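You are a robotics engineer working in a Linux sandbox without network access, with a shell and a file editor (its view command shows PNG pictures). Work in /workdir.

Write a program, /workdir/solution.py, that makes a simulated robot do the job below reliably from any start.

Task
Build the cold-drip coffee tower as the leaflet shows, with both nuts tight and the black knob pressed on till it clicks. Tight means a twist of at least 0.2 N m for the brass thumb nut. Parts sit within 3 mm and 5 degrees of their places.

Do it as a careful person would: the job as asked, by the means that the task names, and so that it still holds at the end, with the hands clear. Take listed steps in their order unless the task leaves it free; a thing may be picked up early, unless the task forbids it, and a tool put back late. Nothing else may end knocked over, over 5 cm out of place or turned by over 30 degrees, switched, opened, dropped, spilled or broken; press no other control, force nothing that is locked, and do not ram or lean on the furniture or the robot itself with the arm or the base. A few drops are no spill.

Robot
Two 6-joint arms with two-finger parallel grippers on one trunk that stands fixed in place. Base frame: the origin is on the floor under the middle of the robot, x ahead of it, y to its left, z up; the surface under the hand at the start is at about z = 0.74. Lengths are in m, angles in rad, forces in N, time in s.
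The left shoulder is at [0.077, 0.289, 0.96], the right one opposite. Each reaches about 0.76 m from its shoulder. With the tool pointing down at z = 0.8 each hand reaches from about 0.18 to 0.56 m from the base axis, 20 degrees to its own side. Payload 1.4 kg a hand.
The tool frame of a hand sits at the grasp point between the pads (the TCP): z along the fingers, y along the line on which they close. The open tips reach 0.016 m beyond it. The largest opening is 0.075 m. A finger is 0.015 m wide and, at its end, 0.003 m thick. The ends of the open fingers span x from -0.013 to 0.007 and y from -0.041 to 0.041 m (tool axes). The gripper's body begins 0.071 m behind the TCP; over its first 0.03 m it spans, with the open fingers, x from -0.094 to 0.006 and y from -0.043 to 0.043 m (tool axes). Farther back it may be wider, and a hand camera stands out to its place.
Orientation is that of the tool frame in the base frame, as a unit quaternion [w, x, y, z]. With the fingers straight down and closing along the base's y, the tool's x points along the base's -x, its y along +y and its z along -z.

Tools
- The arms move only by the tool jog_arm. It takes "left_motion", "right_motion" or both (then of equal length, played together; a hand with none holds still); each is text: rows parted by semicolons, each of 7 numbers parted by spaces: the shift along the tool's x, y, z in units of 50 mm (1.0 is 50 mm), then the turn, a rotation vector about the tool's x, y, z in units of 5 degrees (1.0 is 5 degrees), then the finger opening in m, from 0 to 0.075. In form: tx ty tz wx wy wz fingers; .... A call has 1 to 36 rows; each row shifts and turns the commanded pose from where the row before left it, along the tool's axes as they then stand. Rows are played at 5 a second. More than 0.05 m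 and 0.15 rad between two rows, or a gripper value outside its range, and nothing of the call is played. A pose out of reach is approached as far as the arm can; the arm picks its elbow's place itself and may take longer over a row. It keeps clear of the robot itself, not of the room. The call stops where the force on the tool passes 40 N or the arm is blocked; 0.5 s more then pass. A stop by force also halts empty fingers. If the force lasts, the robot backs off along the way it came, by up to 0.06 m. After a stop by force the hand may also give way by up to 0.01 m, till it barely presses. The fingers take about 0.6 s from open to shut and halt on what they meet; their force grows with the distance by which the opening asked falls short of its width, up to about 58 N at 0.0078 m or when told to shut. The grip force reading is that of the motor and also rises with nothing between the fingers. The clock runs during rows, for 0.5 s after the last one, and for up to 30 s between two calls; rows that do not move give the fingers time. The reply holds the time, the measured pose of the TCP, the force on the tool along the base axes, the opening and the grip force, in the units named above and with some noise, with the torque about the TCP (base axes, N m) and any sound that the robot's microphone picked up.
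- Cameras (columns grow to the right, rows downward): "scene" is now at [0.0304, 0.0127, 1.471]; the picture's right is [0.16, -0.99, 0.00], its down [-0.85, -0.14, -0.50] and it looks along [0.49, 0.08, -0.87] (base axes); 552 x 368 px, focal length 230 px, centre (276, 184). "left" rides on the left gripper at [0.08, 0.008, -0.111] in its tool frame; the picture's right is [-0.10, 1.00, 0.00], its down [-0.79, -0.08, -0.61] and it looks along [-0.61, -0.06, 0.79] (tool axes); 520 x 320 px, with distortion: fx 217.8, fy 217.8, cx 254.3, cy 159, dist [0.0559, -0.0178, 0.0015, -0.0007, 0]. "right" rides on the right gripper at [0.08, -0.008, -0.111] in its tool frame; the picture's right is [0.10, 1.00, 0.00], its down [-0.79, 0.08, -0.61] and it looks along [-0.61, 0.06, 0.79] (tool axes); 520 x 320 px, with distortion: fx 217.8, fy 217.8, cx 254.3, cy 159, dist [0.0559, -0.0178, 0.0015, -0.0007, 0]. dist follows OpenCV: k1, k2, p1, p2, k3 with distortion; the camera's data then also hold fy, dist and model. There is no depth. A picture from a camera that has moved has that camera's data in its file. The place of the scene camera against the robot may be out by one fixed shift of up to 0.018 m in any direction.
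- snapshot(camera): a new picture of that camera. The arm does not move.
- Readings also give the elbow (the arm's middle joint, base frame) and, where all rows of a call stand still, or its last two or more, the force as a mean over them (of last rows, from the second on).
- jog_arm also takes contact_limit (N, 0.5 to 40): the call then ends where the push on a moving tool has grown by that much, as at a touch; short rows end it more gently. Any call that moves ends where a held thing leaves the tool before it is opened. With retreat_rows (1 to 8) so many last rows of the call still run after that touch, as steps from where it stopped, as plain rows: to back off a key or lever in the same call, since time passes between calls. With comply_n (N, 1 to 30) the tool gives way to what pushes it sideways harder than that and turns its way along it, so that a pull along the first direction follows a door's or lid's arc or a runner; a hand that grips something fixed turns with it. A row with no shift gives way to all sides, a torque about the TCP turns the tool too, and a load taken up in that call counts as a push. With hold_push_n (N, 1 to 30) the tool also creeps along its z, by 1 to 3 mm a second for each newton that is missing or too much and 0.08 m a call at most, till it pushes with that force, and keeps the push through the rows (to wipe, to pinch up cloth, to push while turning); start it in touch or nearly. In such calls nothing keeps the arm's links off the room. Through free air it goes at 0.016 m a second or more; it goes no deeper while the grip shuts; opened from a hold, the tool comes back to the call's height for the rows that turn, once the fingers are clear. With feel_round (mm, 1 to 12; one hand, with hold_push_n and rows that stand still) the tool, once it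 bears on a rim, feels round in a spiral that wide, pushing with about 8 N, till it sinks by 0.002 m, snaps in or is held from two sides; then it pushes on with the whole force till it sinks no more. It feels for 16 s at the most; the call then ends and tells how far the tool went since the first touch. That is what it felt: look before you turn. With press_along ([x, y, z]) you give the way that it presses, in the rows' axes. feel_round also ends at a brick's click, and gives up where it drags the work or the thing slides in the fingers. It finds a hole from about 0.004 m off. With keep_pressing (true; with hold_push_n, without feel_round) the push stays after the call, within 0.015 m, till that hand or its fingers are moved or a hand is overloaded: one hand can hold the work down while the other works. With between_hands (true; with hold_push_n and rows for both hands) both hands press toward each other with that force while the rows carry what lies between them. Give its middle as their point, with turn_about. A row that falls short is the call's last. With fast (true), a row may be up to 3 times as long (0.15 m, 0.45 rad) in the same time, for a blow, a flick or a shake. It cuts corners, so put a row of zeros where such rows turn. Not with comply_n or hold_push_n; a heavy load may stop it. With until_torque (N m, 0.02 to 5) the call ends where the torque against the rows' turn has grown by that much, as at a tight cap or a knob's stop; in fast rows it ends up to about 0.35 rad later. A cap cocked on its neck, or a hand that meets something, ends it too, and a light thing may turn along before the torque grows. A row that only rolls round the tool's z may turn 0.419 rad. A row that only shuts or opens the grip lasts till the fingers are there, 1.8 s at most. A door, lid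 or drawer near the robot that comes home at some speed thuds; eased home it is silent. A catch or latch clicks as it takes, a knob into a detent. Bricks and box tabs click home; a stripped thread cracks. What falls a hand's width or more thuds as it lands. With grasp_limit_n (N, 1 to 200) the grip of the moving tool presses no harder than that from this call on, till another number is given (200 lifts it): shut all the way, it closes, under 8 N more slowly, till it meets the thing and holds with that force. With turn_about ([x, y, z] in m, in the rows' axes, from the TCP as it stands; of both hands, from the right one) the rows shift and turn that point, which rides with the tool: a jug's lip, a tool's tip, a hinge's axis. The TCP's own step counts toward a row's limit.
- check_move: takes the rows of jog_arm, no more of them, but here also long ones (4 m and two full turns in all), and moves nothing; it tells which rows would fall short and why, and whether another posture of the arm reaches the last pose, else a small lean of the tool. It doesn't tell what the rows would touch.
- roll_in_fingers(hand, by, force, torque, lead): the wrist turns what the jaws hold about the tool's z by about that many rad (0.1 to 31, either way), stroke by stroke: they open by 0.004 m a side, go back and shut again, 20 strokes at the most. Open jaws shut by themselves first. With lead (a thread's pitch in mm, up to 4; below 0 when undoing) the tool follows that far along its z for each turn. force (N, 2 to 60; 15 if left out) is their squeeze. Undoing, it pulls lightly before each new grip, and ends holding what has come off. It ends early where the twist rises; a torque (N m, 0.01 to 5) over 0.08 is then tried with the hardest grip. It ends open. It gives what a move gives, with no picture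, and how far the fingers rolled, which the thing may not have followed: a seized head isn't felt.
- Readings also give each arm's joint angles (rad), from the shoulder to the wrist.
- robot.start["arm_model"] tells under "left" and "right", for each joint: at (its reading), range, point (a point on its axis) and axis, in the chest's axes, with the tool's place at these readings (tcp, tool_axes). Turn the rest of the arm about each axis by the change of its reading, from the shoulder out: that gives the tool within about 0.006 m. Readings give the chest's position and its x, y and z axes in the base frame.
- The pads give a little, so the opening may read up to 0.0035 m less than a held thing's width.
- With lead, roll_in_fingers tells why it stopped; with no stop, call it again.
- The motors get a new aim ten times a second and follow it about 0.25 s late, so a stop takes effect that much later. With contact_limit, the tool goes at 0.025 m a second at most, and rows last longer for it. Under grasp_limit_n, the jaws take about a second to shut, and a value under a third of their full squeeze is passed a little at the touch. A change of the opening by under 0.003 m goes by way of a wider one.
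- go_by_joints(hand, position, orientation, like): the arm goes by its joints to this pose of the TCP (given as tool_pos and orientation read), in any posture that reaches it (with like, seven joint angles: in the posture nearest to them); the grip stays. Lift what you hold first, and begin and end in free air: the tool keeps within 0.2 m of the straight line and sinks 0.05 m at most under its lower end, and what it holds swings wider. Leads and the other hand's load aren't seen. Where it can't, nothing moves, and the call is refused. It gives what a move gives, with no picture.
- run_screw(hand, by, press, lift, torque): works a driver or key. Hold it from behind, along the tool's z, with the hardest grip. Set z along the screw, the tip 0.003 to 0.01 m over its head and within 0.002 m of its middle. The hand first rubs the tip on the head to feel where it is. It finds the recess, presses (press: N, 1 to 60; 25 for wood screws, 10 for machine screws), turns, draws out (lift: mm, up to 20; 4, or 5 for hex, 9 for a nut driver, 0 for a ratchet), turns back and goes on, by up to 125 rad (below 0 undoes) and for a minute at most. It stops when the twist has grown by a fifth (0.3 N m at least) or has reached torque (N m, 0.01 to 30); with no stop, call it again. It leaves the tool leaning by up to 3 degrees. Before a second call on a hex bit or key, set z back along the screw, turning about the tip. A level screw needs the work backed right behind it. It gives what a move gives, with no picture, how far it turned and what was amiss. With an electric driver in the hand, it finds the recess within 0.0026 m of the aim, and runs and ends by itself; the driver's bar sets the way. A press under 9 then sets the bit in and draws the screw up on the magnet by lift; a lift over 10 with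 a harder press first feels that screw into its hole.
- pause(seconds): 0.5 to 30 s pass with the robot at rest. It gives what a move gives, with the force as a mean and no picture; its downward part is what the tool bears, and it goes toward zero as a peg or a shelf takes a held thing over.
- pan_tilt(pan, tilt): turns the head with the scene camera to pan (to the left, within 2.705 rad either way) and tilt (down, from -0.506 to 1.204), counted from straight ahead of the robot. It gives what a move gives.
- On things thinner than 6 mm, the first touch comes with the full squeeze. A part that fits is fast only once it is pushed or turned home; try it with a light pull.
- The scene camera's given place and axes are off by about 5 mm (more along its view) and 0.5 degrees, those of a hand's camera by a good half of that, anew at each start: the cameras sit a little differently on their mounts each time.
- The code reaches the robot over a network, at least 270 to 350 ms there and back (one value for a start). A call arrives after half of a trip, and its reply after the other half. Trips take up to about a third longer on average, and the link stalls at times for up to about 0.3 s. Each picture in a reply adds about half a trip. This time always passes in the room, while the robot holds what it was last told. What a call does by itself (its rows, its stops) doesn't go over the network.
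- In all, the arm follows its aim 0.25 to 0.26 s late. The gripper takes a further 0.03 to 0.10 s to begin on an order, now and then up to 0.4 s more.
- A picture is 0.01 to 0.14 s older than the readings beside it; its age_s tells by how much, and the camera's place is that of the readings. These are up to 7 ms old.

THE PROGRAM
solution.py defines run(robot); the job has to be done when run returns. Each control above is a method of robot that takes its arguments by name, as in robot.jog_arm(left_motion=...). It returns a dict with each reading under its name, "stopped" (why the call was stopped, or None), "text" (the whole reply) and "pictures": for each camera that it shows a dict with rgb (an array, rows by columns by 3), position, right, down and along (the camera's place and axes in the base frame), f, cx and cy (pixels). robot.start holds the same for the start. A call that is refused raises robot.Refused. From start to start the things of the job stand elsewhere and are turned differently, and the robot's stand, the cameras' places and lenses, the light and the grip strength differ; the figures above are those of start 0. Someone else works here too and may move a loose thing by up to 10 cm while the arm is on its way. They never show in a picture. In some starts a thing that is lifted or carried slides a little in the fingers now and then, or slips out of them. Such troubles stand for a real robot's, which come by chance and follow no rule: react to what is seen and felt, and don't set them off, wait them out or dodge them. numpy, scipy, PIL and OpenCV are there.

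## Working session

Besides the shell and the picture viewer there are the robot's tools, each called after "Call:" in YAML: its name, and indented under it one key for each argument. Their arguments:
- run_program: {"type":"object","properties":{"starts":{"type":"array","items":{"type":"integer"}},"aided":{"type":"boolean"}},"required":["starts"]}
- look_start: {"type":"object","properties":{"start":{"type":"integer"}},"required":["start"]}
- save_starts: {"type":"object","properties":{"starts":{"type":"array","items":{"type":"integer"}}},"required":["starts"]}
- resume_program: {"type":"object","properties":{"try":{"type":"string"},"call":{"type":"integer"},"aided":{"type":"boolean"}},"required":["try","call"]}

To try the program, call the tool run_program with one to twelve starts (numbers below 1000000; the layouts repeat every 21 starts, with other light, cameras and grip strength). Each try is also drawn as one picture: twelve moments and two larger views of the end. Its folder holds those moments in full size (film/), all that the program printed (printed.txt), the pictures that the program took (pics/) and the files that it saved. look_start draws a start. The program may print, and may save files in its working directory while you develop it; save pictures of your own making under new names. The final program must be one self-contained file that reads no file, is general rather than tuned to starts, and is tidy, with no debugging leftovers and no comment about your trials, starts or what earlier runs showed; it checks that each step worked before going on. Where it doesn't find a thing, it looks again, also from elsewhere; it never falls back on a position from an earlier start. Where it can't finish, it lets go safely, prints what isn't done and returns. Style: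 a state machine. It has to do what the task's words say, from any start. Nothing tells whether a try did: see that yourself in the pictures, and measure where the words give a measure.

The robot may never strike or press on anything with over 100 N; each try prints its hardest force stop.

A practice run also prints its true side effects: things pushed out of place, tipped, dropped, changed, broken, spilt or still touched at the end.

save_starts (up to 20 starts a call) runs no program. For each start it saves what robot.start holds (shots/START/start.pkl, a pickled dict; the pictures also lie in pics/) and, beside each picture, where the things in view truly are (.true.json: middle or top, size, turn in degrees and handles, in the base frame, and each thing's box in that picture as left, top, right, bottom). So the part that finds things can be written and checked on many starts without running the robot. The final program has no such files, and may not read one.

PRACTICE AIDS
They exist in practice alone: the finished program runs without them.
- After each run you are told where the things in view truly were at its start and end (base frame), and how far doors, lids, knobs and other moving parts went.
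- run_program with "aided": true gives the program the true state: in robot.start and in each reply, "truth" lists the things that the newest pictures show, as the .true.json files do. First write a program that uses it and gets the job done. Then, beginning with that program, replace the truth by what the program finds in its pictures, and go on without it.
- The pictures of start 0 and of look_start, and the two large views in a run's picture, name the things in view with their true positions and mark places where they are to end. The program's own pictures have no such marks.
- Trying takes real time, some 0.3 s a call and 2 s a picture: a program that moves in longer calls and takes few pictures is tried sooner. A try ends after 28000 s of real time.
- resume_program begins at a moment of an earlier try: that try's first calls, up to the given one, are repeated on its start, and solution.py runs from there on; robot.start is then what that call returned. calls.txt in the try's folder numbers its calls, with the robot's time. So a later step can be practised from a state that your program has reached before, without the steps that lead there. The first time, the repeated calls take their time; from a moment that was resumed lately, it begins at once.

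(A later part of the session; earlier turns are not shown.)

```bash
cd /workdir; sed -n 1,340p src/k_build.py
```

```text
# ---------------------------------------------------------------- the state machine

def tool_at(x, y, z, yaw, pitch):
    return Pose((x, y, z), aim(yaw * DEG, pitch * DEG))


PARKED = {"left": tool_at(0.28, 0.3, 1.08, -5, 30), "right": tool_at(0.3, -0.42, 1.07, 5, 25)}
SURVEY = [{"left": tool_at(0.36, 0.31, 1.1, -15, 25), "right": tool_at(0.36, -0.26, 1.1, 25, 25)},
          {"left": tool_at(0.24, 0.26, 0.99, -10, 3), "right": tool_at(0.24, -0.1, 1.0, 15, 0)},
          {"left": tool_at(0.32, 0.27, 1.02, -50, 15), "right": tool_at(0.32, -0.12, 1.02, 50, 15)}]
PATIENCE, TIME_LIMIT = 8, 3600
THREAD_LEAD, THREAD_LENGTH = 1.25 * MM, 0.008
TWIST_GROWTH, TWIST_RANGE = 0.22, (0.38, 0.55)


class Builder:
    """Each state is a method that returns the next state."""

    def __init__(self, robot):
        self.robot, self.world = robot, World(robot.start)
        self.arms = {hand: Arm(robot, self.world, hand) for hand in SIDE}
        self.eyes, self.jobs, self.plan = Eyes(robot, self.world), leaflet_jobs(), None
        self.failed, self.setbacks, self.surveys, self.replans, self.pecks, self.strokes = [], 0, 0, 0, 0, 0
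        self.blocked = self.entered = False
        world = self.world
        for kind in PROBES:
            for _ in range(max(1, sum(job.kind == kind for job in self.jobs))):
                world.add(kind)
        self.base, rack = world.of_kind("base")[0], world.of_kind("rack")[0]
        for pillar, (x, y) in zip(world.of_kind("pillar"), PEGS):
            world.put(pillar, rack, Pose(np.array([x, y, RACK_TOP]) * MM), spread(4e-4, 1e-4, 4e-3, 1e-3))
        world.put(world.of_kind("needle")[0], rack, IN_SOCKET, spread(4e-4, 1e-4, 8e-3, 1e-3))

    def step(self, state):
        """Runs one state. Trouble leads to recovery; too much of it, or of time, to a safe end."""
        endings = {self.let_go: self.withdraw, self.withdraw: self.report, self.report: None}
        if self.world.time > TIME_LIMIT and state not in endings:
            return self.let_go
        try:
            return state()
        except Exception as trouble:
            print(f"Setback in state {state.__name__}: {trouble}")
            note("SETBACK", state.__name__, trouble, "" if isinstance(trouble, Trouble) else __import__("traceback").format_exc())
            self.setbacks, self.blocked = self.setbacks + 1, isinstance(trouble, Blocked)
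            self.failed += [self.plan] if self.plan else []
            return endings.get(state, self.recover if self.setbacks < PATIENCE + 3 else self.let_go)

    # -- who and where

    @property
    def job(self):
        return self.plan.job

    @property
    def body(self):
        return self.plan.body

    @property
    def arm(self):
        return self.arms[self.plan.hand]

    @property
    def helper(self):
        return self.arms[OTHER[self.plan.hand]]

    @property
    def point(self):
        return self.world.pose(self.body).p

    def seat(self, job=None):
        """Where a job's part belongs: as near to its place on the base as the part that hosts it allows."""
        job = job or self.job
        if job.spot:
            return job.spot
        seat = self.world.pose(self.base) @ Pose(job.place)
        for host in [other.body for other in self.jobs if other.name == job.host and other.body]:
            astray = (self.world.pose(host).p - seat.p) * [1, 1, 0]
            seat = seat.shifted(unit(astray) * max(norm(astray) - job.play, 0))
        return seat

    def offset(self):
        """The part's place against its seat."""
        return self.point - self.seat().p

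    def level(self):
        tipped = np.sin(self.body.pose.tilt) * min(max(radius_of(self.body), height_of(self.body) / 2), 0.04)
        return self.offset()[2] < 0.0025 and tipped < 0.003

    def seated(self):
        return self.job.fast and self.level() and norm(self.offset()[:2]) < (0.0045 if self.job.on_rods else 0.0026)

    def loose_jobs(self):
        """The finished jobs whose parts a touch can shift."""
        return [job for job in self.jobs if job.done and (job.play or job.kind in ("needle", "lid", "knob"))]

    def strayed(self):
        """A finished job whose part is off the tower's axis and can still be reached."""
        for job in self.loose_jobs():
            if job.play and job.visits < 2 and norm(job.body.pose.p[:2]) > (0.0018 if job.grip.pads else 0.0022):
                plan, world = job.plan, self.world
                room = Room(world, plan.hand, [other.body for other in self.loose_jobs()], alone=True)
                tools = plan.tool(Pose(world.pose(job.body).p), np.array([plan.leave_yaw]))
                covered = job.kind == "filter" and any(other.done for other in self.jobs if other.kind == "dish")
                stages = [(Hand(world, plan.hand, job.grip.width + 0.004), steps_up(0.03), True)]
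                if not covered and np.isfinite(column_costs(room, tools, stages)[0]):
                    return job
        return None

    def taking(self, height=0.0):
        """The tool's pose at this height above its hold on the part."""
        return self.plan.tool(stance(self.world.pose(self.body)), self.plan.take_yaw).shifted(height * UP)

    def riders(self, host):
        """The finished jobs whose parts ride on this job's part."""
        return [rider for job in self.jobs if job.done and job.host == host.name for rider in [job] + self.riders(job)]

    def clearing(self, tool=None):
        """How far the tool rises from its hold until the fingertips are well above the part and what rides on it."""
        bodies = [self.body] + [job.body for job in self.riders(self.job)]
        return max(clearing_height(body, self.world.pose(body), tool or self.taking()) for body in bodies)

    def carrying(self, height):
        """The tool's pose that holds the part upright at this height above its seat."""
        seat, held = self.seat(), self.body.pose
        R = turn(2, self.plan.leave_yaw) @ self.plan.hold.R
        R = rot(self.plan.righting * np.cross(R @ held.R[:, 2], seat.R[:, 2])) @ R
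        if not self.body.round:
            R = turn(2, wrap(seat.yaw - Pose(R=R @ held.R).yaw, np.pi)) @ R
        return Pose(seat.p + height * seat.R[:, 2] - R @ held.p, R)

    def suit(self):
        """Suits the tool's heading and lean at the seat to how the part has come to lie in the fingers."""
        plan, seat, options = self.plan, self.seat(), [(1e3, 0, self.plan.leave_yaw)]
        yaws = np.array([plan.leave_yaw])
        if self.body.round and not plan.sweep:
            yaws = seat.yaw + 3 * DEG * (round((plan.leave_yaw - seat.yaw) / (3 * DEG)) + np.arange(-4, 5))
        for plan.righting in (1, 0.5, 0):
            tool = self.carrying(0)
            take = Take(self.body, plan.hand, plan.pitch, Pose(seat.p, turn(2, plan.leave_yaw)).inverse() @ tool, None, None)
            costs = leave_costs(self.world, take, self.job, seat, yaws) + 10 * (yaws - plan.leave_yaw) ** 2
            options += [(cost + ((tool @ self.body.pose).tilt / DEG) ** 2, plan.righting, yaw) for cost, yaw in zip(costs, yaws)]
            if costs.min() < 1:
                break
        _, plan.righting, plan.leave_yaw = min(options)
        note("suit", min(options)[0], plan.righting, plan.leave_yaw / DEG)

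    # -- small moves

    def go(self, arm, goal, short_of=0.0):
        """Travels to a pose; the other arm makes way if it has to."""
        other = self.arms[OTHER[arm.hand]]
        rest = arm.travel(goal, short_of) or other.travel(PARKED[other.hand]) and arm.travel(goal, short_of)
        if rest is None:
            raise Trouble(f"no clear route for the {arm.hand} arm")
        return rest

    def park(self, arm):
        if way(arm.tool, PARKED[arm.hand]) > 0.03:
            self.go(arm, PARKED[arm.hand])

    def look(self):
        self.eyes.look(self.helper.hand, self.arm.hand)

    def touched(self):
        """Allows for the tower and the held part having been shifted by a touch."""
        if not self.job.spot:
            self.world.loosen(self.base, spread(0.0014, 0, 0, 0.012))
            for job in self.loose_jobs():
                self.world.loosen(job.body, spread(0.0007, 0, 0, 0))
        if self.arm.held:
            self.world.loosen(self.body, SLIDE)

    def watch(self, *ways, elsewhere=False):
        """Sends the other hand's camera to where it sees the seat, clear of the work there."""
        job, plan, seat = self.job, self.plan, self.seat()
        mouth = seat.p + UP * (job.entry + np.linspace(-0.02, 0.03, 11))[:, None]
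        ways = [plan.tool(Pose(seat.p + height * UP), plan.leave_yaw) for height in (job.entry, 0)] + [*ways]
        if plan.sweep:
            ways += list(plan.tool(Pose(seat.p), plan.leave_yaw + plan.sweep * np.linspace(-1, 1, 6)))
        if self.helper.opening < OPEN and way(self.helper.tool, PARKED[self.helper.hand]) < 0.03:
            self.helper.fingers(OPEN)
        for pose in watching_poses(self.world, self.helper.hand, mouth, ways, elsewhere)[:9:4]:
            if self.helper.visit(pose):
                break

    def close_in(self):
        """Comes down on the part from just above it and grips it."""
        arm, grip, body = self.arm, self.job.grip, self.body
        arm.glide(self.taking(self.clearing() - 0.005), self.taking(0.0015), pace=0.005)
        for _ in range(5):
            miss = self.taking().p - arm.tool.p
            note("grasp miss", miss / MM)
            if norm(miss[:2]) < 0.0015 and abs(miss[2]) < 0.001:
                break
            arm.drive([arm.q + arm.trim(arm.tool.p, miss)])
        arm.fingers(grip.shut, grip.force)
        note("width", arm.width / MM, arm.reading("grasp_force"))
        if abs(arm.width - grip.width) > 0.005:
            raise Trouble(f"the fingers did not close on the {body.kind}")
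        held = arm.tool.inverse() @ self.world.pose(body)
        held.p[1] = 0
        self.world.put(body, arm.hand, held, IN_HAND)
        arm.friction.forget(0.005)
        self.entered, self.pecks, body.lost_at = False, 0, None

    def widest(self, tool):
        """How far the fingers can open around the part at this pose, and above it, without meeting anything else."""
        grip, room = self.job.grip, Room(self.world, self.arm.hand, [self.body] + [job.body for job in self.loose_jobs()])
        if grip.inside:
            return grip.opening

        def gap(opening):
            return room.gap(tool.shifted(np.outer(steps_up(0.03), UP)), Hand(self.world, room.hand, opening), True).min()

        least = min(gap(grip.release) - 0.3 * MM, 2 * MM)
        return next((opening for opening in np.arange(grip.opening, grip.release, -0.002) if gap(opening) > least), grip.release)

    def hand_over(self, height):
        """From now on the part belongs to the tower or the table, at this height above its seat."""
        body, job = self.body, self.job
        parent, astray = None if job.spot else self.base, self.offset() * [1, 1, 0]
        pose = Pose(self.seat().p + unit(astray) * min(norm(astray), 0.003) + height * UP, turn(2, self.world.pose(body).yaw))
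        sigma = spread(0.002, 2e-4, 1e-3, 0.01) if job.spot else spread(0.0015, 0.002, 0.04, 0.01)
        self.world.put(body, parent, self.world.pose(parent).inverse() @ pose, sigma)
        self.arm.friction.forget(0.005)
        job.body = body

    # -- states: finding and choosing

    def survey(self):
        """Seeks the parts whose place is unknown, from several places, and from others each time."""
        eyes, world, views, seen = self.eyes, self.world, [], {}
        sought, first = [body for body in world.bodies if not body.known], not self.base.known
        for arm in self.arms.values():
            arm.anchor()
            if not first:
                self.park(arm)
                arm.fingers(OPEN)
        for poses in SURVEY:
            for hand, arm in self.arms.items():
                arm.visit(poses[hand].shifted(world.rng.uniform(-0.06, 0.06, 3) * [1, 1, 0] * bool(self.surveys)))
            new = [eyes.picture(camera) for camera in ([*SIDE] if views else ["scene", *SIDE])]
            if first and not views:
                eyes.seek(new[:1], first)
            eyes.study(new)
            views += new
            for body in sought:
                seen[body] = seen.get(body, []) + eyes.seen.get(body, [])
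        for body in sought:
            body.known = body.known and fit_of(seen[body]) >= 0.5
        eyes.seek(views, first)
        self.surveys += 1
        return self.choose

    def choose(self):
        """Plans the next step of the leaflet, unless a part that is already on needs to be set right."""
        self.plan = None
        if self.setbacks >= PATIENCE:
            return self.let_go
        job = self.strayed()
        if job:
            note("STRAYED", job.name, job.body.pose.p / MM)
            job.done, job.body.built, job.visits, self.plan = False, False, job.visits + 1, job.plan
            self.park(self.helper)
            return self.revisit
        job = next((job for job in self.jobs if not job.done), None)
        if job is None:
            return self.withdraw
        parts = [body for body in self.world.present() if body.kind == job.kind and not body.built]
        if len(parts) < sum(other.kind == job.kind and not other.done for other in self.jobs) and (not parts or self.setbacks < 2):
            self.setbacks += 1
            return self.survey
        self.plan = best_plan(self.world, job, self.seat(job), parts, self.failed) if self.base.known else None
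        if self.plan is None:
            self.setbacks += 2
            return self.survey
        note("PLAN", self.job.name, self.plan.hand, round(self.plan.pitch / DEG), self.plan.take_cost, self.plan.cost, round(self.plan.take_yaw / DEG), round(self.plan.leave_yaw / DEG), round(self.plan.sweep / DEG))
        self.park(self.helper)
        return self.approach

    # -- states: taking a part to its seat

    def approach(self):
        """Looks at the part from well above, then from just over it."""
        arm, eyes, body = self.arm, self.eyes, self.body
        self.go(arm, lookout(self.world, arm.hand, self.taking(self.clearing() + 0.004)))
        arm.anchor()
        arm.fingers(self.job.grip.opening)
        eyes.moved, settled = [], self.replans >= 3
        eyes.look(arm.hand, "scene")
        if (settled or not eyes.moved) and not eyes.amiss(body):
            self.go(arm, self.taking(self.clearing() + 0.004))
            eyes.look(arm.hand)
        note("approach", eyes.fit(body))
        self.replans = self.replans + 1 if eyes.moved and not settled else 0
        if self.replans:
            return self.choose
        if eyes.amiss(body) and (body.parent is None or eyes.fit(body) < 0.25):
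            body.known, body.decoys = False, body.decoys[-1:] + [self.point]
            raise Trouble(f"the {body.kind} is not where it was")
        return self.grasp

    def grasp(self):
        """Takes the part and lifts it, a little away from the wall if it stands by it."""
        table, pose = self.world.table, self.world.pose(self.body)
        if pose.p[2] < TABLE_Z + 0.003 and not lying(pose):
            self.plan.origin = standing(*pose.p[:2], pose.yaw)
        self.close_in()
        away = max(radius_of(self.body) + 0.005 - table.wall_gap(self.point), 0) * self.body.round
        self.arm.glide(self.arm.tool.shifted(self.job.grip.lift * UP - min(away, 0.005) * table.pose.R[:, 1]))
        return self.carry

    def carry(self):
        """Brings the part near its seat, looks how it lies in the fingers, and takes it over the seat."""
        arm, hover = self.arm, self.job.clear + HOVER
        self.suit()
        rest = self.go(arm, self.carrying(hover), short_of=0.012)
        self.watch(*rest[::len(rest.p) // 3 + 1])
        self.world.loosen(self.body, SLIDE)
        self.look()
        note("carry", self.eyes.fit(self.body), self.offset() / MM, self.body.pose.p / MM, self.world.pose(self.body).tilt / DEG)
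        self.suit()
        if way(arm.tool, self.carrying(hover)) > 0.008:
            self.go(arm, self.carrying(hover))
            self.world.loosen(self.body, SLIDE)
        self.entered, self.pecks = False, 0
        return self.align

    def align(self):
        """Sets the wrist so that a dip of the shoulder alone takes the part through the mouth of its seat."""
        arm, job = self.arm, self.job
        for _ in range(2):
            arm.glide(self.carrying(job.entry + 0.005), pace=0.004)
            self.look()
            if way(arm.tool, self.carrying(self.offset()[2])) < 0.007 and norm(self.offset()[:2]) < 0.003:
                break
            self.suit()
        aside = turn(2, 2.4 * self.pecks)[:, 0] * 0.0008 * max(self.pecks - 1, 0) ** 0.6
```

```bash
cd /workdir; sed -n 340,661p src/k_build.py
```

```text
        aside = turn(2, 2.4 * self.pecks)[:, 0] * 0.0008 * max(self.pecks - 1, 0) ** 0.6
        for _ in range(8):
            swing = None if self.body.round else wrap(self.seat().yaw - self.world.pose(self.body).yaw, np.pi)
            steps = arm.trim(self.point, job.entry * UP - self.offset() + aside, swing)
            dip = jacobian(arm.hand, arm.q, self.point)[2, 1]
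            height = -steps[1] * dip
            note("align", self.eyes.fit(self.body), self.offset() / MM, self.world.pose(self.body).tilt / DEG, steps / MM,
                 self.world.doubt(self.body, self.base, self.point) / MM)
            steps[1] = 0 if 0.002 < height < 0.008 else (0.004 - height) / dip
            steps[abs(steps) < [0, 0, 0, 0.0025, 0.0028, 0.006]] = 0
            if not steps.any():
                break
            arm.drive([arm.q + steps])
        return self.enter

    def enter(self):
        """Dips the part into the mouth of its seat; where it lands on the rim instead, it is aimed anew."""
        arm, job = self.arm, self.job
        dip = jacobian(arm.hand, arm.q, self.point)[2, 1]
        step = (job.entry - 0.004 - self.offset()[2]) / dip * np.eye(6)[1]
        arm.heard = ""
        arm.press(arm.q + np.outer(np.arange(1, 6) / 5, step), self.point, [0, 0, 0], rest=1)
        note("enter", self.offset() / MM - [0, 0, job.entry / MM], arm.reading("wrist_force"))
        depth = max(job.entry - 0.008, 0)
        for force in (1.5, 3.0):
            if self.offset()[2] < depth + job.grip.drop + 0.0015 and (depth or force > 2):
                break
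            arm.press(arm.line(self.carrying(depth), pace=0.003), self.point, -force * UP)
            note("press", self.offset() / MM - [0, 0, job.entry / MM], arm.reading("wrist_force"))
        self.touched()
        self.entered = self.offset()[2] < max(job.entry - (0.005 if job.entry > 0.015 else 0.0025), job.grip.drop + 0.0015)
        if not self.entered and not (job.kind == "knob" and arm.clicked):
            return self.peck
        if not job.fast:
            return self.thread if job.kind == "nut" else self.click
        return self.lower if depth else self.centre

    def peck(self):
        """Lifts the part off the rim for another try, now and then seen from another side."""
        self.pecks += 1
        if self.pecks > 6:
            raise Trouble(f"the {self.job.name} does not go in")
        self.arm.glide(self.arm.tool.shifted(max(self.job.entry + 0.005 - self.offset()[2], 0.005) * UP))
        self.entered = False
        if self.pecks % 2 == 0:
            self.watch(elsewhere=True)
            self.touched()
        return self.align

    def lower(self):
        """Lets the part down to its seat, stirring it where it catches; a short way down a rod it may slide alone."""
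        arm = self.arm
        arm.press(arm.line(self.carrying(0.006), self.carrying(0.002), pace=0.007), self.point, [0, 0, 0], rest=2)
        note("lower", self.offset() / MM, arm.reading("wrist_force"))
        for force in (2.0, 3.0, 4.5):
            goal = self.carrying(max(self.offset()[2] - 0.006, 0))
            stir = 0.0015 * turn(2, np.arange(1, 17) * np.pi / 4)[..., 0] if force > 2 else np.zeros((2, 3))
            arm.press(arm.readings(goal.shifted(stir)), self.point, -force * UP)
            note("lower2", self.offset() / MM, arm.reading("wrist_force"))
            if self.offset()[2] < (0.013 if self.job.on_rods else 0.002):
                return self.centre
            self.touched()
        self.look()
        return self.release if self.offset()[2] < min(0.015, self.job.entry - 0.01) else self.peck

    def centre(self):
        """Brings a part that has play in its seat to the middle of it."""
        if self.job.play:
            self.look()
            for _ in range(5):
                miss = -self.offset() * [1, 1, 0]
                note("centre", self.offset() / MM)
                if norm(miss) < 0.0008:
                    break
                self.arm.drive([self.arm.q + self.arm.trim(self.point, miss + max(0.0005 - self.offset()[2], 0) * UP)])
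        return self.release

    def release(self):
        """Opens the fingers as far as there is room, and lifts them off the part."""
        arm, grip = self.arm, self.job.grip
        arm.fingers(self.widest(arm.tool))
        note("release", arm.opening / MM, arm.width / MM)
        if arm.held:
            self.hand_over(0)
        arm.glide(arm.tool.shifted(self.clearing(arm.tool) * UP), pace=0.004)
        if grip.width > 0.04 and Room(self.world, arm.hand, [self.body]).gap(stack([arm.tool]), arm.shape())[0] < 0.008:
            arm.fingers(0.02)
        self.touched()
        return self.check

    def check(self):
        """Looks whether the part sits at its place."""
        body, job, eyes = self.body, self.job, self.eyes
        self.look()
        if job.spot:
            return self.choose
        for other in [job] + self.loose_jobs():
            if eyes.amiss(other.body):
                eyes.refit(other.body)
        note("CHECK", job.name, eyes.fit(body), (body.pose.p - job.place) / MM, body.pose.tilt / DEG, eyes.fit(*self.world.family(self.base)))
        if (eyes.amiss(body) and eyes.fit(body) < 0.25) if body.lost_at is None else (eyes.fit(body) or 0) < 0.45:
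            body.known, job.body, body.lost_at = False, None, self.point + job.clear * UP
            raise Trouble(f"the {job.name} is not at its place")
        job.doubtful = not self.seated()
        if not job.fast or job.doubtful and self.setbacks < 3:
            raise Trouble(f"the {job.name} does not sit right")
        job.done, job.plan, body.built, self.setbacks = True, self.plan, True, 0
        print(f"{job.name}: seated at {self.world.time:.0f} s, {norm(body.pose.p - job.place) / MM:.1f} mm"
              f" and {body.pose.tilt / DEG:.1f} degrees from its place")
        middle = body.pose.outward(height_of(body) / 2 * UP[None])[0] - job.place
        share = 1 if job in self.loose_jobs() else 0.3
        self.world.put(body, self.base, Pose(job.place + share * middle * [1, 1, 0], turn(2, body.pose.yaw)),
                       spread(6e-4, 3e-4, 2e-3, 4e-3))
        return self.choose

    # -- states: the nuts and the knob

    def swing(self):
        """The hand's angle about the nut's rod, from the middle of its sweep."""
        return wrap((self.arm.tool @ self.plan.hold.inverse()).yaw - self.plan.leave_yaw)

    def on_arc(self, angles):
        """Joint readings around the nut; the fingers reach deeper down it while it is still high."""
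        frame = Pose(self.seat().p + max(self.offset()[2] - 0.0025, 0.001) * UP)
        return self.arm.readings(self.plan.tool(frame, self.plan.leave_yaw + angles))

    def arc(self, end, pace=0.11):
        """Joint readings that swing the hand about the nut's rod to this angle, starting and ending gently."""
        angles = np.linspace(self.swing(), end, 40)
        steps = np.maximum(abs(np.diff(self.on_arc(angles), axis=0)).max(1), 0.8 * abs(np.diff(angles)))
        rows = np.arange(int(steps.sum() / pace) + 3) + 0.5
        shares = np.cumsum(np.minimum(np.minimum(rows, rows[::-1]), 2.5))
        return self.on_arc(np.interp(shares / shares[-1] * steps.sum(), np.r_[0, np.cumsum(steps)], angles))

    def thread(self):
        """Lets the nut down to the start of the thread."""
        arm = self.arm
        arm.press(arm.line(self.carrying(self.offset()[2] - 0.002), pace=0.003), self.point, -2 * UP)
        self.look()
        height = self.offset()[2]
        note("thread", self.offset() / MM, self.plan.sweep / DEG)
        if height > THREAD_LENGTH + 0.004:
            return self.peck
        arm.fingers(NUT_SPAN)
        self.hand_over(height)
        self.world.put(self.body, self.base, Pose(self.job.place + height * UP), spread(3e-4, 0.002, 0.01, 1e-3))
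        self.strokes = 0
        return self.wind

    def look_at_nut(self):
        self.touched()
        self.world.loosen(self.body, spread(2e-4, 6e-4, 0.004, 0))
        self.look()
        note("LOOK", self.strokes, self.eyes.fit(self.body), self.offset() / MM, self.world.pose(self.base).p[:2] / MM, self.world.pose(self.base).yaw / DEG)

    def wind(self):
        """One stroke with a light grip: back with the fingers open, then on with the nut until it resists."""
        arm, body, sweep = self.arm, self.body, self.plan.sweep
        arm.drive(self.arc(sweep, pace=0.13), NUT_SPAN)
        if self.strokes % 3 == 0 or self.offset()[2] < 0.0018 and self.strokes % 2:
            self.look_at_nut()
        height, self.strokes = self.offset()[2], self.strokes + 1
        if self.strokes * sweep > 45:
            raise Trouble("the nut does not go down")
        options = {"until_torque": 0.1} if height < 0.002 else {}
        free = arm.press(self.arc(-sweep, pace=0.08 if options else 0.11), self.point, -1.5 * UP * (height > 0.006), rest=1,
                         opening=0, grasp_limit_n=8, **options)
        note("stroke", free, arm.reading("torque")[2] * 100, self.swing() / DEG, arm.width / MM)
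        if abs(arm.width - self.job.grip.width) > 0.005:
            raise Trouble("the fingers missed the nut")
        body.pose = body.pose.shifted(-min(THREAD_LEAD * (sweep - self.swing()) / (2 * np.pi), max(height, 0)) * UP)
        return self.wind if free and (height > 0.0015 or self.strokes % 3) else self.tighten

    def twist_on(self, twist):
        """Turns the held nut a little against this twist; tells from the joints' lag what twist it met."""
        arm, q = self.arm, self.arm.q
        ahead = np.diff(self.on_arc(self.swing() + np.array([0.05, -0.05])), axis=0)[0] / 0.1
        step = ahead * np.clip(0.6 / (STIFFNESS @ ahead ** 2), 0.012, 0.04)
        load = arm.load(self.point, -3 * UP, -twist * UP)
        arm.play([arm.friction.aim(q + step, np.sign(ahead) * (abs(ahead) > 0.1)) + load] * 2)
        note("TW", twist, self.swing() / DEG, arm.reading("torque") * 100, arm.reading("wrist_force"), ahead * 10, (arm.q - q) / MM, arm.width / MM)
        if abs(arm.width - self.job.grip.width) > 0.005:
            raise Trouble("the fingers missed the nut")
        return np.clip(twist + STIFFNESS * (q + step - arm.q) @ ahead, 0, 0.65)

    def tighten(self):
        """Turns the nut on with a firm grip until the twist has grown by enough over what friction alone shows."""
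        arm, job, span = self.arm, self.job, min(0.5, self.plan.sweep)
        arm.fingers(NUT_SPAN)
        arm.anchor()
        arm.drive(self.arc(span))
        self.look_at_nut()
        arm.fingers(0, 45)
        twists, strained = [self.twist_on(self.twist_on(0.1))], 0
        while not job.fast and len(twists) < 45 and self.swing() > -span and (len(twists) < 4 or max(twists[-3:]) > 0.06):
            before = self.swing()
            twists.append(self.twist_on(twists[-1]))
            strained += (before - self.swing()) * (twists[-1] > 0.3)
            job.fast = min(twists[-2:]) > np.clip(min(twists) + TWIST_GROWTH, *TWIST_RANGE) or strained > 0.25
        if job.fast:
            print(f"{job.name}: the twist grew from {min(twists):.2f} to {twists[-1]:.2f} N m;"
                  f" the wrist reads {arm.reading('torque')[2]:.2f} N m")
        arm.fingers(NUT_SPAN)
        self.look_at_nut()
        return self.release if job.fast else self.wind

    def click(self):
        """Presses the knob on, harder and harder, until it clicks."""
        arm = self.arm
        home = arm.line(self.carrying(0.002), pace=0.003)[-1]
        for force in (3, 6, 10, 14, 19):
            if not arm.clicked:
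                arm.play([arm.friction.aim(home) + arm.load(self.point, -force * UP)] * 3)
                note("CLICK", force, self.offset() / MM, arm.reading("wrist_force"))
        arm.play([arm.friction.aim(arm.q)] * 2)
        self.touched()
        if not arm.clicked:
            self.world.loosen(self.body, 2 * SLIDE)
            self.look()
        self.job.fast = arm.clicked or self.offset()[2] < 0.001
        print("knob: " + ("clicked" if arm.clicked else "no click was heard"))
        return self.release if self.job.fast else self.peck

    # -- states: after a setback, and at the end

    def recover(self):
        """Finds out what the hands still hold, and goes on from there."""
        for arm in self.arms.values():
            arm.anchor()
        if self.plan is None:
            return self.choose
        arm, body, job = self.arm, self.body, self.job
        if self.blocked:
            self.world.loosen(self.base, spread(0.004, 0, 0, 0.04))
            self.look()
        over_seat = self.entered or norm(self.offset()[:2]) < 0.008
        if arm.held and arm.gripping:
            self.world.loosen(body, 3 * SLIDE)
            if over_seat and self.offset()[2] < job.clear + 0.004:
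                arm.glide(arm.tool.shifted((job.clear + 0.01 - self.offset()[2]) * UP))
            return self.put_down if self.blocked or self.failed.count(self.plan) > 1 or self.setbacks >= PATIENCE else self.carry
        if arm.held:
            body.lost_at = self.point
            if over_seat:
                self.hand_over(np.clip(self.offset()[2], 0, THREAD_LENGTH) * (job.kind == "nut"))
            else:
                self.world.put(body, None, self.world.pose(body), IN_HAND)
                body.known = False
        elif arm.gripping:
            arm.fingers(job.grip.opening if job.grip.inside else min(arm.width + 0.008, OPEN))
        return self.revisit if job.body and self.setbacks < PATIENCE else self.choose

    def revisit(self):
        """Comes back to a part that is on the tower but not yet as it should be."""
        arm, job = self.arm, self.job
        self.plan.take_yaw, self.strokes = self.plan.leave_yaw, 0
        self.go(arm, self.taking(self.clearing() + 0.004))
        self.watch()
        self.touched()
        self.world.loosen(self.body, spread(0.002, 0.003, 0.05, 0))
        self.look()
        note("revisit", self.eyes.fit(self.body), self.offset() / MM, self.body.pose.tilt / DEG)
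        if job.spot or self.eyes.amiss(self.body) or self.seated() and (not job.play or norm(self.offset()[:2]) < 0.0014):
            return self.check
        if job.kind == "nut":
            arm.fingers(NUT_SPAN)
            arm.glide(self.taking())
            return self.wind
        level = job.fast and self.level()
        arm.fingers(self.widest(self.taking()))
        self.close_in()
        job.body, self.entered = None, level
        return self.centre if level and job.play else self.peck

    def put_down(self):
        """Sets the held part on a free spot, so that it can be taken another way."""
        plan, yaw = self.plan, (self.arm.tool @ self.plan.hold.inverse()).yaw
        take = Take(self.body, plan.hand, plan.pitch, plan.hold, np.array([yaw]), np.zeros(1))
        options = aside_plans(self.world, self.body, [take], plan.origin)
        if not options:
            raise Trouble(f"there is no room to put the {self.body.kind} down")
        tried = [other.job.spot.p for other in self.failed if other.job.spot]
        self.plan = min(options, key=lambda option: option.cost + 10 * sum(norm(option.job.spot.p - p) < 0.02 for p in tried))
        self.plan.origin = plan.origin
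        self.park(self.helper)
        return self.carry

    def let_go(self):
        """Lowers whatever a hand still holds until it bears on something, and leaves it there."""
        for arm in self.arms.values():
            if arm.gripping:
                arm.anchor()
                down = arm.tool.shifted(min(TABLE_Z + 0.016 - arm.tool.p[2], 0) * UP)
                if arm.held:
                    arm.play(arm.aims(arm.line(down, pace=0.005))[0], contact_limit=5)
                    self.world.put(arm.held, None, self.world.pose(arm.held), IN_HAND)
                arm.fingers(0.004 if arm.opening > arm.width else min(arm.width + 0.012, OPEN))
        return self.withdraw

    def withdraw(self):
        """Takes both hands clear and has a last look at the tower."""
        for arm in self.arms.values():
            self.park(arm)
        self.eyes.look("scene", *SIDE)
        return self.report

    def report(self):
        undone = [job.name for job in self.jobs if not job.done or job.doubtful or norm((job.body.pose.p - job.place)[:2]) > 0.003]
        note("FINAL", *[(job.name, job.body.pose.p[:2] / MM) for job in self.loose_jobs()])
        if undone:
            print("Not done: " + ", ".join(undone))
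        elif self.eyes.amiss(*self.world.family(self.base)):
            print("All parts were seated, but the last pictures do not show the tower as it should be.")
        else:
            print("The tower is built, both nuts are tight and the knob is pressed home.")


def run(robot):
    builder = Builder(robot)
    state = builder.survey
    while state:
        state = builder.step(state)
```

```bash
cd /workdir; cat src/h_arm.py src/j_eyes.py
```

```text
# ---------------------------------------------------------------- driving an arm

STIFFNESS = np.array([80.0, 80, 80, 10, 10, 10])
LEAD = np.array([0, 0, 0, 0.7, 0.7, 0.7])
OPEN = 0.075


class Friction:
    """Learns for each joint the middle and the half width of the band in which its aim does not move it."""

    def __init__(self, hand):
        self.hand, self.x = hand, np.c_[[0, -2, -3, -1, 0, 0], [8, 18, 16, 15, 13.5, 13.5]] * 1e-3
        self.P = np.tile(np.diag([0.004, 0.002]) ** 2, (6, 1, 1))

    def drag(self, q):
        """The band of the shoulder and of the elbow widens with the weight that they bear."""
        return np.array([1, 0.33, 0.42, 1, 1, 1]) + np.array([0, 0.12, 0.115, 0, 0, 0]) * abs(gravity_torque(self.hand, q))

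    def aim(self, q, sense=0):
        return q + self.x[:, 0] + sense * self.drag(q) * self.x[:, 1]

    def forget(self, middle):
        self.P[:, 0, 0] += np.square(middle)
        self.P[:, 1, 1] += np.square(middle / 5)

    def learn(self, q, sense, short):
        """Takes in how far the joints stopped short after going in this sense."""
        H = np.c_[abs(sense), sense * self.drag(q)]
        PH = np.einsum("nij,nj->ni", self.P, H)
        gain = PH / ((H * PH).sum(1, keepdims=True) + 0.0027 ** 2)
        self.x += gain * np.clip(short, -0.02, 0.02)[:, None]
        self.P -= gain[:, :, None] * PH[:, None, :]


class Arm:
    """Takes one arm through true poses of its tool, aiming each joint ahead by what its friction holds back."""

    def __init__(self, robot, world, hand):
        self.robot, self.world, self.hand = robot, world, hand
        self.command, self.friction = self.q, Friction(hand)
        self.opening, self.reply, self.heard = OPEN, robot.start, ""

    @property
    def q(self):
        return self.world.arms[self.hand].q

    @property
    def tool(self):
        return self.world.tool(self.hand)

    @property
    def width(self):
        return self.world.arms[self.hand].opening

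    @property
    def held(self):
        return next((body for body in self.world.present() if body.parent == self.hand), None)

    @property
    def gripping(self):
        """Whether something halts the fingers short of the opening asked."""
        return abs(self.width - self.opening) > 0.0035

    @property
    def clicked(self):
        return "snap" in self.heard or "click" in self.heard

    def reading(self, name):
        return np.array(self.reply[f"{self.hand}_{name}"])

    def shape(self, opening=None):
        return Hand(self.world, self.hand, self.width if opening is None else opening, self.held)

    def play(self, aims, opening=None, **options):
        """Sends joint aims as rows, after first setting a new opening with the joints at ease.

        Tells whether they ran to their end, which only a torque or a touch asked for may prevent.
        """
        rows, openings = [], [self.opening] * len(aims)
        if opening is not None:
            aims, openings = [self.friction.aim(self.q)] * 2 + aims, [self.opening] + [opening] * (len(aims) + 1)
        for aim_, opening in zip(aims, openings):
            before, after = forward(self.hand, self.command), forward(self.hand, aim_)
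            count = int(max(norm(after.p - before.p) / 0.048, norm(rotvec(before.R.T @ after.R)) / 0.145)) + 1
            for pose in blend(before, after, np.arange(1, count + 1) / count):
                step = before.inverse() @ pose
                rows.append(" ".join(f"{x:.6f}" for x in (*step.p / 0.05, *rotvec(step.R) / (5 * DEG), opening)))
                before = pose
            self.command = aim_
        self.opening = openings[-1]
        for first in range(0, len(rows), 36):
            self.reply = self.robot.jog_arm(**{self.hand + "_motion": ";".join(rows[first:first + 36])}, **options)
            self.world.read(self.reply)
            self.heard += "".join(self.reply["text"].partition("heard:")[1:])
            if self.reply["stopped"]:
                self.command = self.q
                if "left the tool" in self.reply["stopped"]:
                    raise Trouble(f"the {self.hand} hand has lost its hold")
                if "until_torque" in options or "contact_limit" in options:
                    return False
                raise Blocked(f"the {self.hand} arm {self.reply['stopped']}")
            if "out of reach" in self.reply["text"]:
                self.anchor()
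                raise Trouble(f"the {self.hand} arm fell short")
            if self.held and self.opening == GRIPS[self.held.kind].shut and not self.gripping:
                raise Trouble(f"the {self.held.kind} has left the fingers")
        return True

    def anchor(self):
        """Sets the commanded pose outright, since rows only add to it."""
        self.command = self.q
        tool = forward(self.hand, self.q)
        try:
            self.reply = self.robot.go_by_joints(
                hand=self.hand, position=tool.p.tolist(), like=np.insert(self.q, 2, 0).tolist(),
                orientation=np.roll(Rotation.from_matrix(tool.R).as_quat(), 1).tolist())
        except self.robot.Refused:
            return
        self.world.read(self.reply)

    def aims(self, path):
        """Aims that draw the joints along a path of readings, and the sense in which each joint went last."""
        path = np.asarray(path)
        path = path + LEAD * np.diff(path, axis=0, append=path[-1:])
        at, sense, out = self.q, np.zeros(6), []
        for q in path:
            moves = (abs(q - at) > 0.0012) | ((q - at) * sense > 0)
            sense, at = np.where(moves, np.sign(q - at), sense), np.where(moves, q, at)
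            out.append(self.friction.aim(at, sense))
        return out, sense, at

    def drive(self, path, opening=None):
        """Follows joint readings through free air, one a row, and leaves the joints at ease."""
        self.friction.forget(0.0006 + 0.008 * min(norm(path[-1] - self.q), 0.8))
        aims, sense, end = self.aims(path)
        self.play(aims + [aims[-1]] * 2 + [self.friction.aim(end)], opening)
        note("DRIVE", self.hand, self.held and self.held.kind, *sense.astype(int), *(aims[-1] - self.q) / MM, *(end - self.q) / MM, *self.q)
        if way(forward(self.hand, end), forward(self.hand, self.q)) > 0.018:
            raise Blocked(f"the {self.hand} arm is held back")
        self.friction.learn(self.q, sense, end - self.q)

    def press(self, path, point, force, rest=3, **options):
        """Follows joint readings while a force at a point builds up."""
        aims, load = self.aims(path)[0], self.load(point, force)
        return self.play([aim_ + load * min((i + 1) / 3, 1) for i, aim_ in enumerate(aims + aims[-1:] * rest)], **options)

    def load(self, point, force, torque=(0, 0, 0)):
        """The joints' offsets that exert a force at a point and a torque."""
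        return jacobian(self.hand, self.q, point).T @ np.r_[force, torque] / STIFFNESS

    def readings(self, poses):
        path = self.world.readings_for(self.hand, poses)
        if joint_room(path).min() < -0.1:
            raise Trouble(f"the {self.hand} arm cannot reach that far")
        return path

    def line(self, *poses, pace=0.006):
        """Joint readings along straight ways through the poses, pace metres apart."""
        corners = [self.tool, *poses]
        return self.readings(join([blend(a, b, np.linspace(0, 1, int(way(a, b) / pace) + 2)[1:])
                                   for a, b in zip(corners, corners[1:])]))

    def glide(self, *poses, pace=0.006):
        self.drive(self.line(*poses, pace=pace))

    def trim(self, point, shift, swing=None):
        """Steps of the shoulder and the wrist alone that shift a point, and perhaps swing the tool about the vertical."""
        joints, rows = ([1, 3, 4], [0, 1, 2]) if swing is None else ([1, 3, 4, 5], [0, 1, 2, 5])
        J, steps = jacobian(self.hand, self.q, point)[np.ix_(rows, joints)], np.zeros(6)
        steps[joints] = np.linalg.solve(J.T @ J + 1e-4 * np.eye(len(joints)), J.T @ np.r_[shift, swing or 0][:len(rows)])
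        return steps

    def visit(self, goal):
        """Goes to the pose if there is ample room at it and a route to it; tells whether it did."""
        return Room(self.world, self.hand).gap(stack([goal]), self.shape())[0] > 0.015 and bool(self.travel(goal))

    def travel(self, goal, short_of=0.0):
        """Goes to the pose by a clear route, slowing down at corners and where it is narrow.

        It halts where the clearance falls below short_of for good, and gives the poses that are left;
        None if there is no route.
        """
        room, hand = Room(self.world, self.hand), self.shape()
        corners = room.route(self.tool, goal, hand)
        if corners is None:
            return None
        rows = []
        for a, b in zip(corners, corners[1:]):
            shares = np.linspace(0, 1, int(way(a, b) / 0.005) + 2)
            gap = room.gap(blend(a, b, shares), hand)
            gap = np.min([np.roll(np.pad(gap, 3, "edge"), shift)[3:-3] for shift in range(-3, 4)], 0)
            pace = np.minimum(np.clip(1.1 * gap, 0.006, 0.03), 0.008 + 0.6 * way(a, b) * np.minimum(shares, 1 - shares))
            time = np.r_[0, np.cumsum(np.diff(shares) * way(a, b) / pace[1:])]
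            rows.append(blend(a, b, np.interp(np.linspace(0, time[-1], int(time[-1]) + 2)[1:], time, shares)))
        rows = join(rows)
        last = max(np.nonzero(room.gap(rows, hand) >= short_of)[0], default=0) if short_of else len(rows.p) - 1
        self.drive(self.readings(rows[:last + 1]))
        return rows[last:]

    def fingers(self, opening, force=None):
        """Sets the opening with the joints at ease."""
        options = {} if force is None else {"grasp_limit_n": force}
        self.play([], opening, **options)
        for _ in range(2):
            if force is None and abs(self.width - opening) > 0.0006:
                self.play([self.command] * 2)
        if force is None and self.width < opening - 0.0025 < OPEN - 0.0025:
            self.play([], self.width - 0.001)


# ---------------------------------------------------------------- keeping track of the table

IN_HAND = np.array([0.0015, 0.0003, 0.0015, 0.012, 0.05, 0.012])
SLIDE = np.array([0.001, 0, 0.001, 0.004, 0.025, 0.004])


def fit_of(sightings):
    weights = [min(len(s.X), 60) for s in sightings]
    return np.dot(weights, [s.fit for s in sightings]) / (sum(weights) + 3)


class Eyes:
    """Takes pictures and keeps the world's parts in line with them."""

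    def __init__(self, robot, world):
        self.robot, self.world = robot, world
        self.views, self.seen, self.moved = [], {}, []

    def picture(self, camera):
        return self.world.view(camera, self.robot.snapshot(camera=camera)["pictures"][camera])

    def study(self, views, only=None):
        self.seen = {body: seen for body, seen in self.seen.items() if only and body not in only}
        for view in views:
            for body, sighting in self.world.see(view, only).items():
                self.seen.setdefault(body, []).append(sighting)

    def fit(self, *bodies):
        """How well the best of the pictures that show the bodies agrees with them; None if none shows them."""
        fits = []
        for view in self.views:
            seen = [s for body in bodies for s in self.seen.get(body, []) if s.view is view]
            if any(len(s.X) >= 25 and s.share > 0.3 for s in seen):
                fits.append(fit_of(seen))
        return max(fits, default=None)

    def amiss(self, *bodies):
        fit = self.fit(*bodies)
        return fit is not None and fit < (0.38 if len(bodies) == 1 else 0.5)

    def look(self, *cameras):
        """Takes pictures, and seeks what they do not show at its place."""
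        self.views = [self.picture(camera) for camera in cameras]
        self.study(self.views)
        for body in self.world.present():
            if not isinstance(body.parent, Body) and self.amiss(*self.world.family(body)):
                before = self.world.pose(body)
                note("amiss", body.kind, self.fit(*self.world.family(body)))
                if self.refit(body) or body.parent is None and self.refind(body):
                    note("MOVED", body.kind, (self.world.pose(body).p - before.p) / MM, self.fit(*self.world.family(body)))
                    after = self.world.pose(body)
                    if norm(after.p - before.p) + 0.06 * body.has_heading * norm(rotvec(before.R.T @ after.R)) > 0.005:
                        self.moved.append(body)

    def attempt(self, body, change):
        """Keeps a change to the body only if the pictures then show it well, and better than before."""
        family = self.world.family(body)
        saved, seen, before = self.world.save(), dict(self.seen), self.fit(*family) or 0
        if change():
            self.study(self.views, family)
            if (self.fit(*family) or 0) > max(0.53, before + 0.1):
                return True
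        self.world.restore(saved)
        self.seen = seen
        return False

    def refit(self, body):
        if body.parent in SIDE:
            sigma = 7 * SLIDE
        elif body.parent is None:
            sigma = spread(0.007, 0, 0, 0.1 * body.has_heading)
        else:
            sigma = spread(0.004, 0, 0, 0) if body.built else spread(0.003, 0.004, 0.1, 0)
        return self.attempt(body, lambda: self.world.loosen(body, sigma) or True)

    def refind(self, body):
        near = norm(grid_points(0) - self.world.pose(body).p) < 0.13

        def seek():
            body.known = False
            return Finder(self.world, self.views).find(body, lying(body.pose), near)
        return self.attempt(body, seek)

    def seek(self, views, first):
        """Seeks all parts whose place is unknown; at first none has fallen over, and the table is unknown too."""
        finder = Finder(self.world, views)
        if first:
            self.world.table = finder.table()
        for body in self.world.bodies:
            if not body.known:
                finder.find(body, not first)
```

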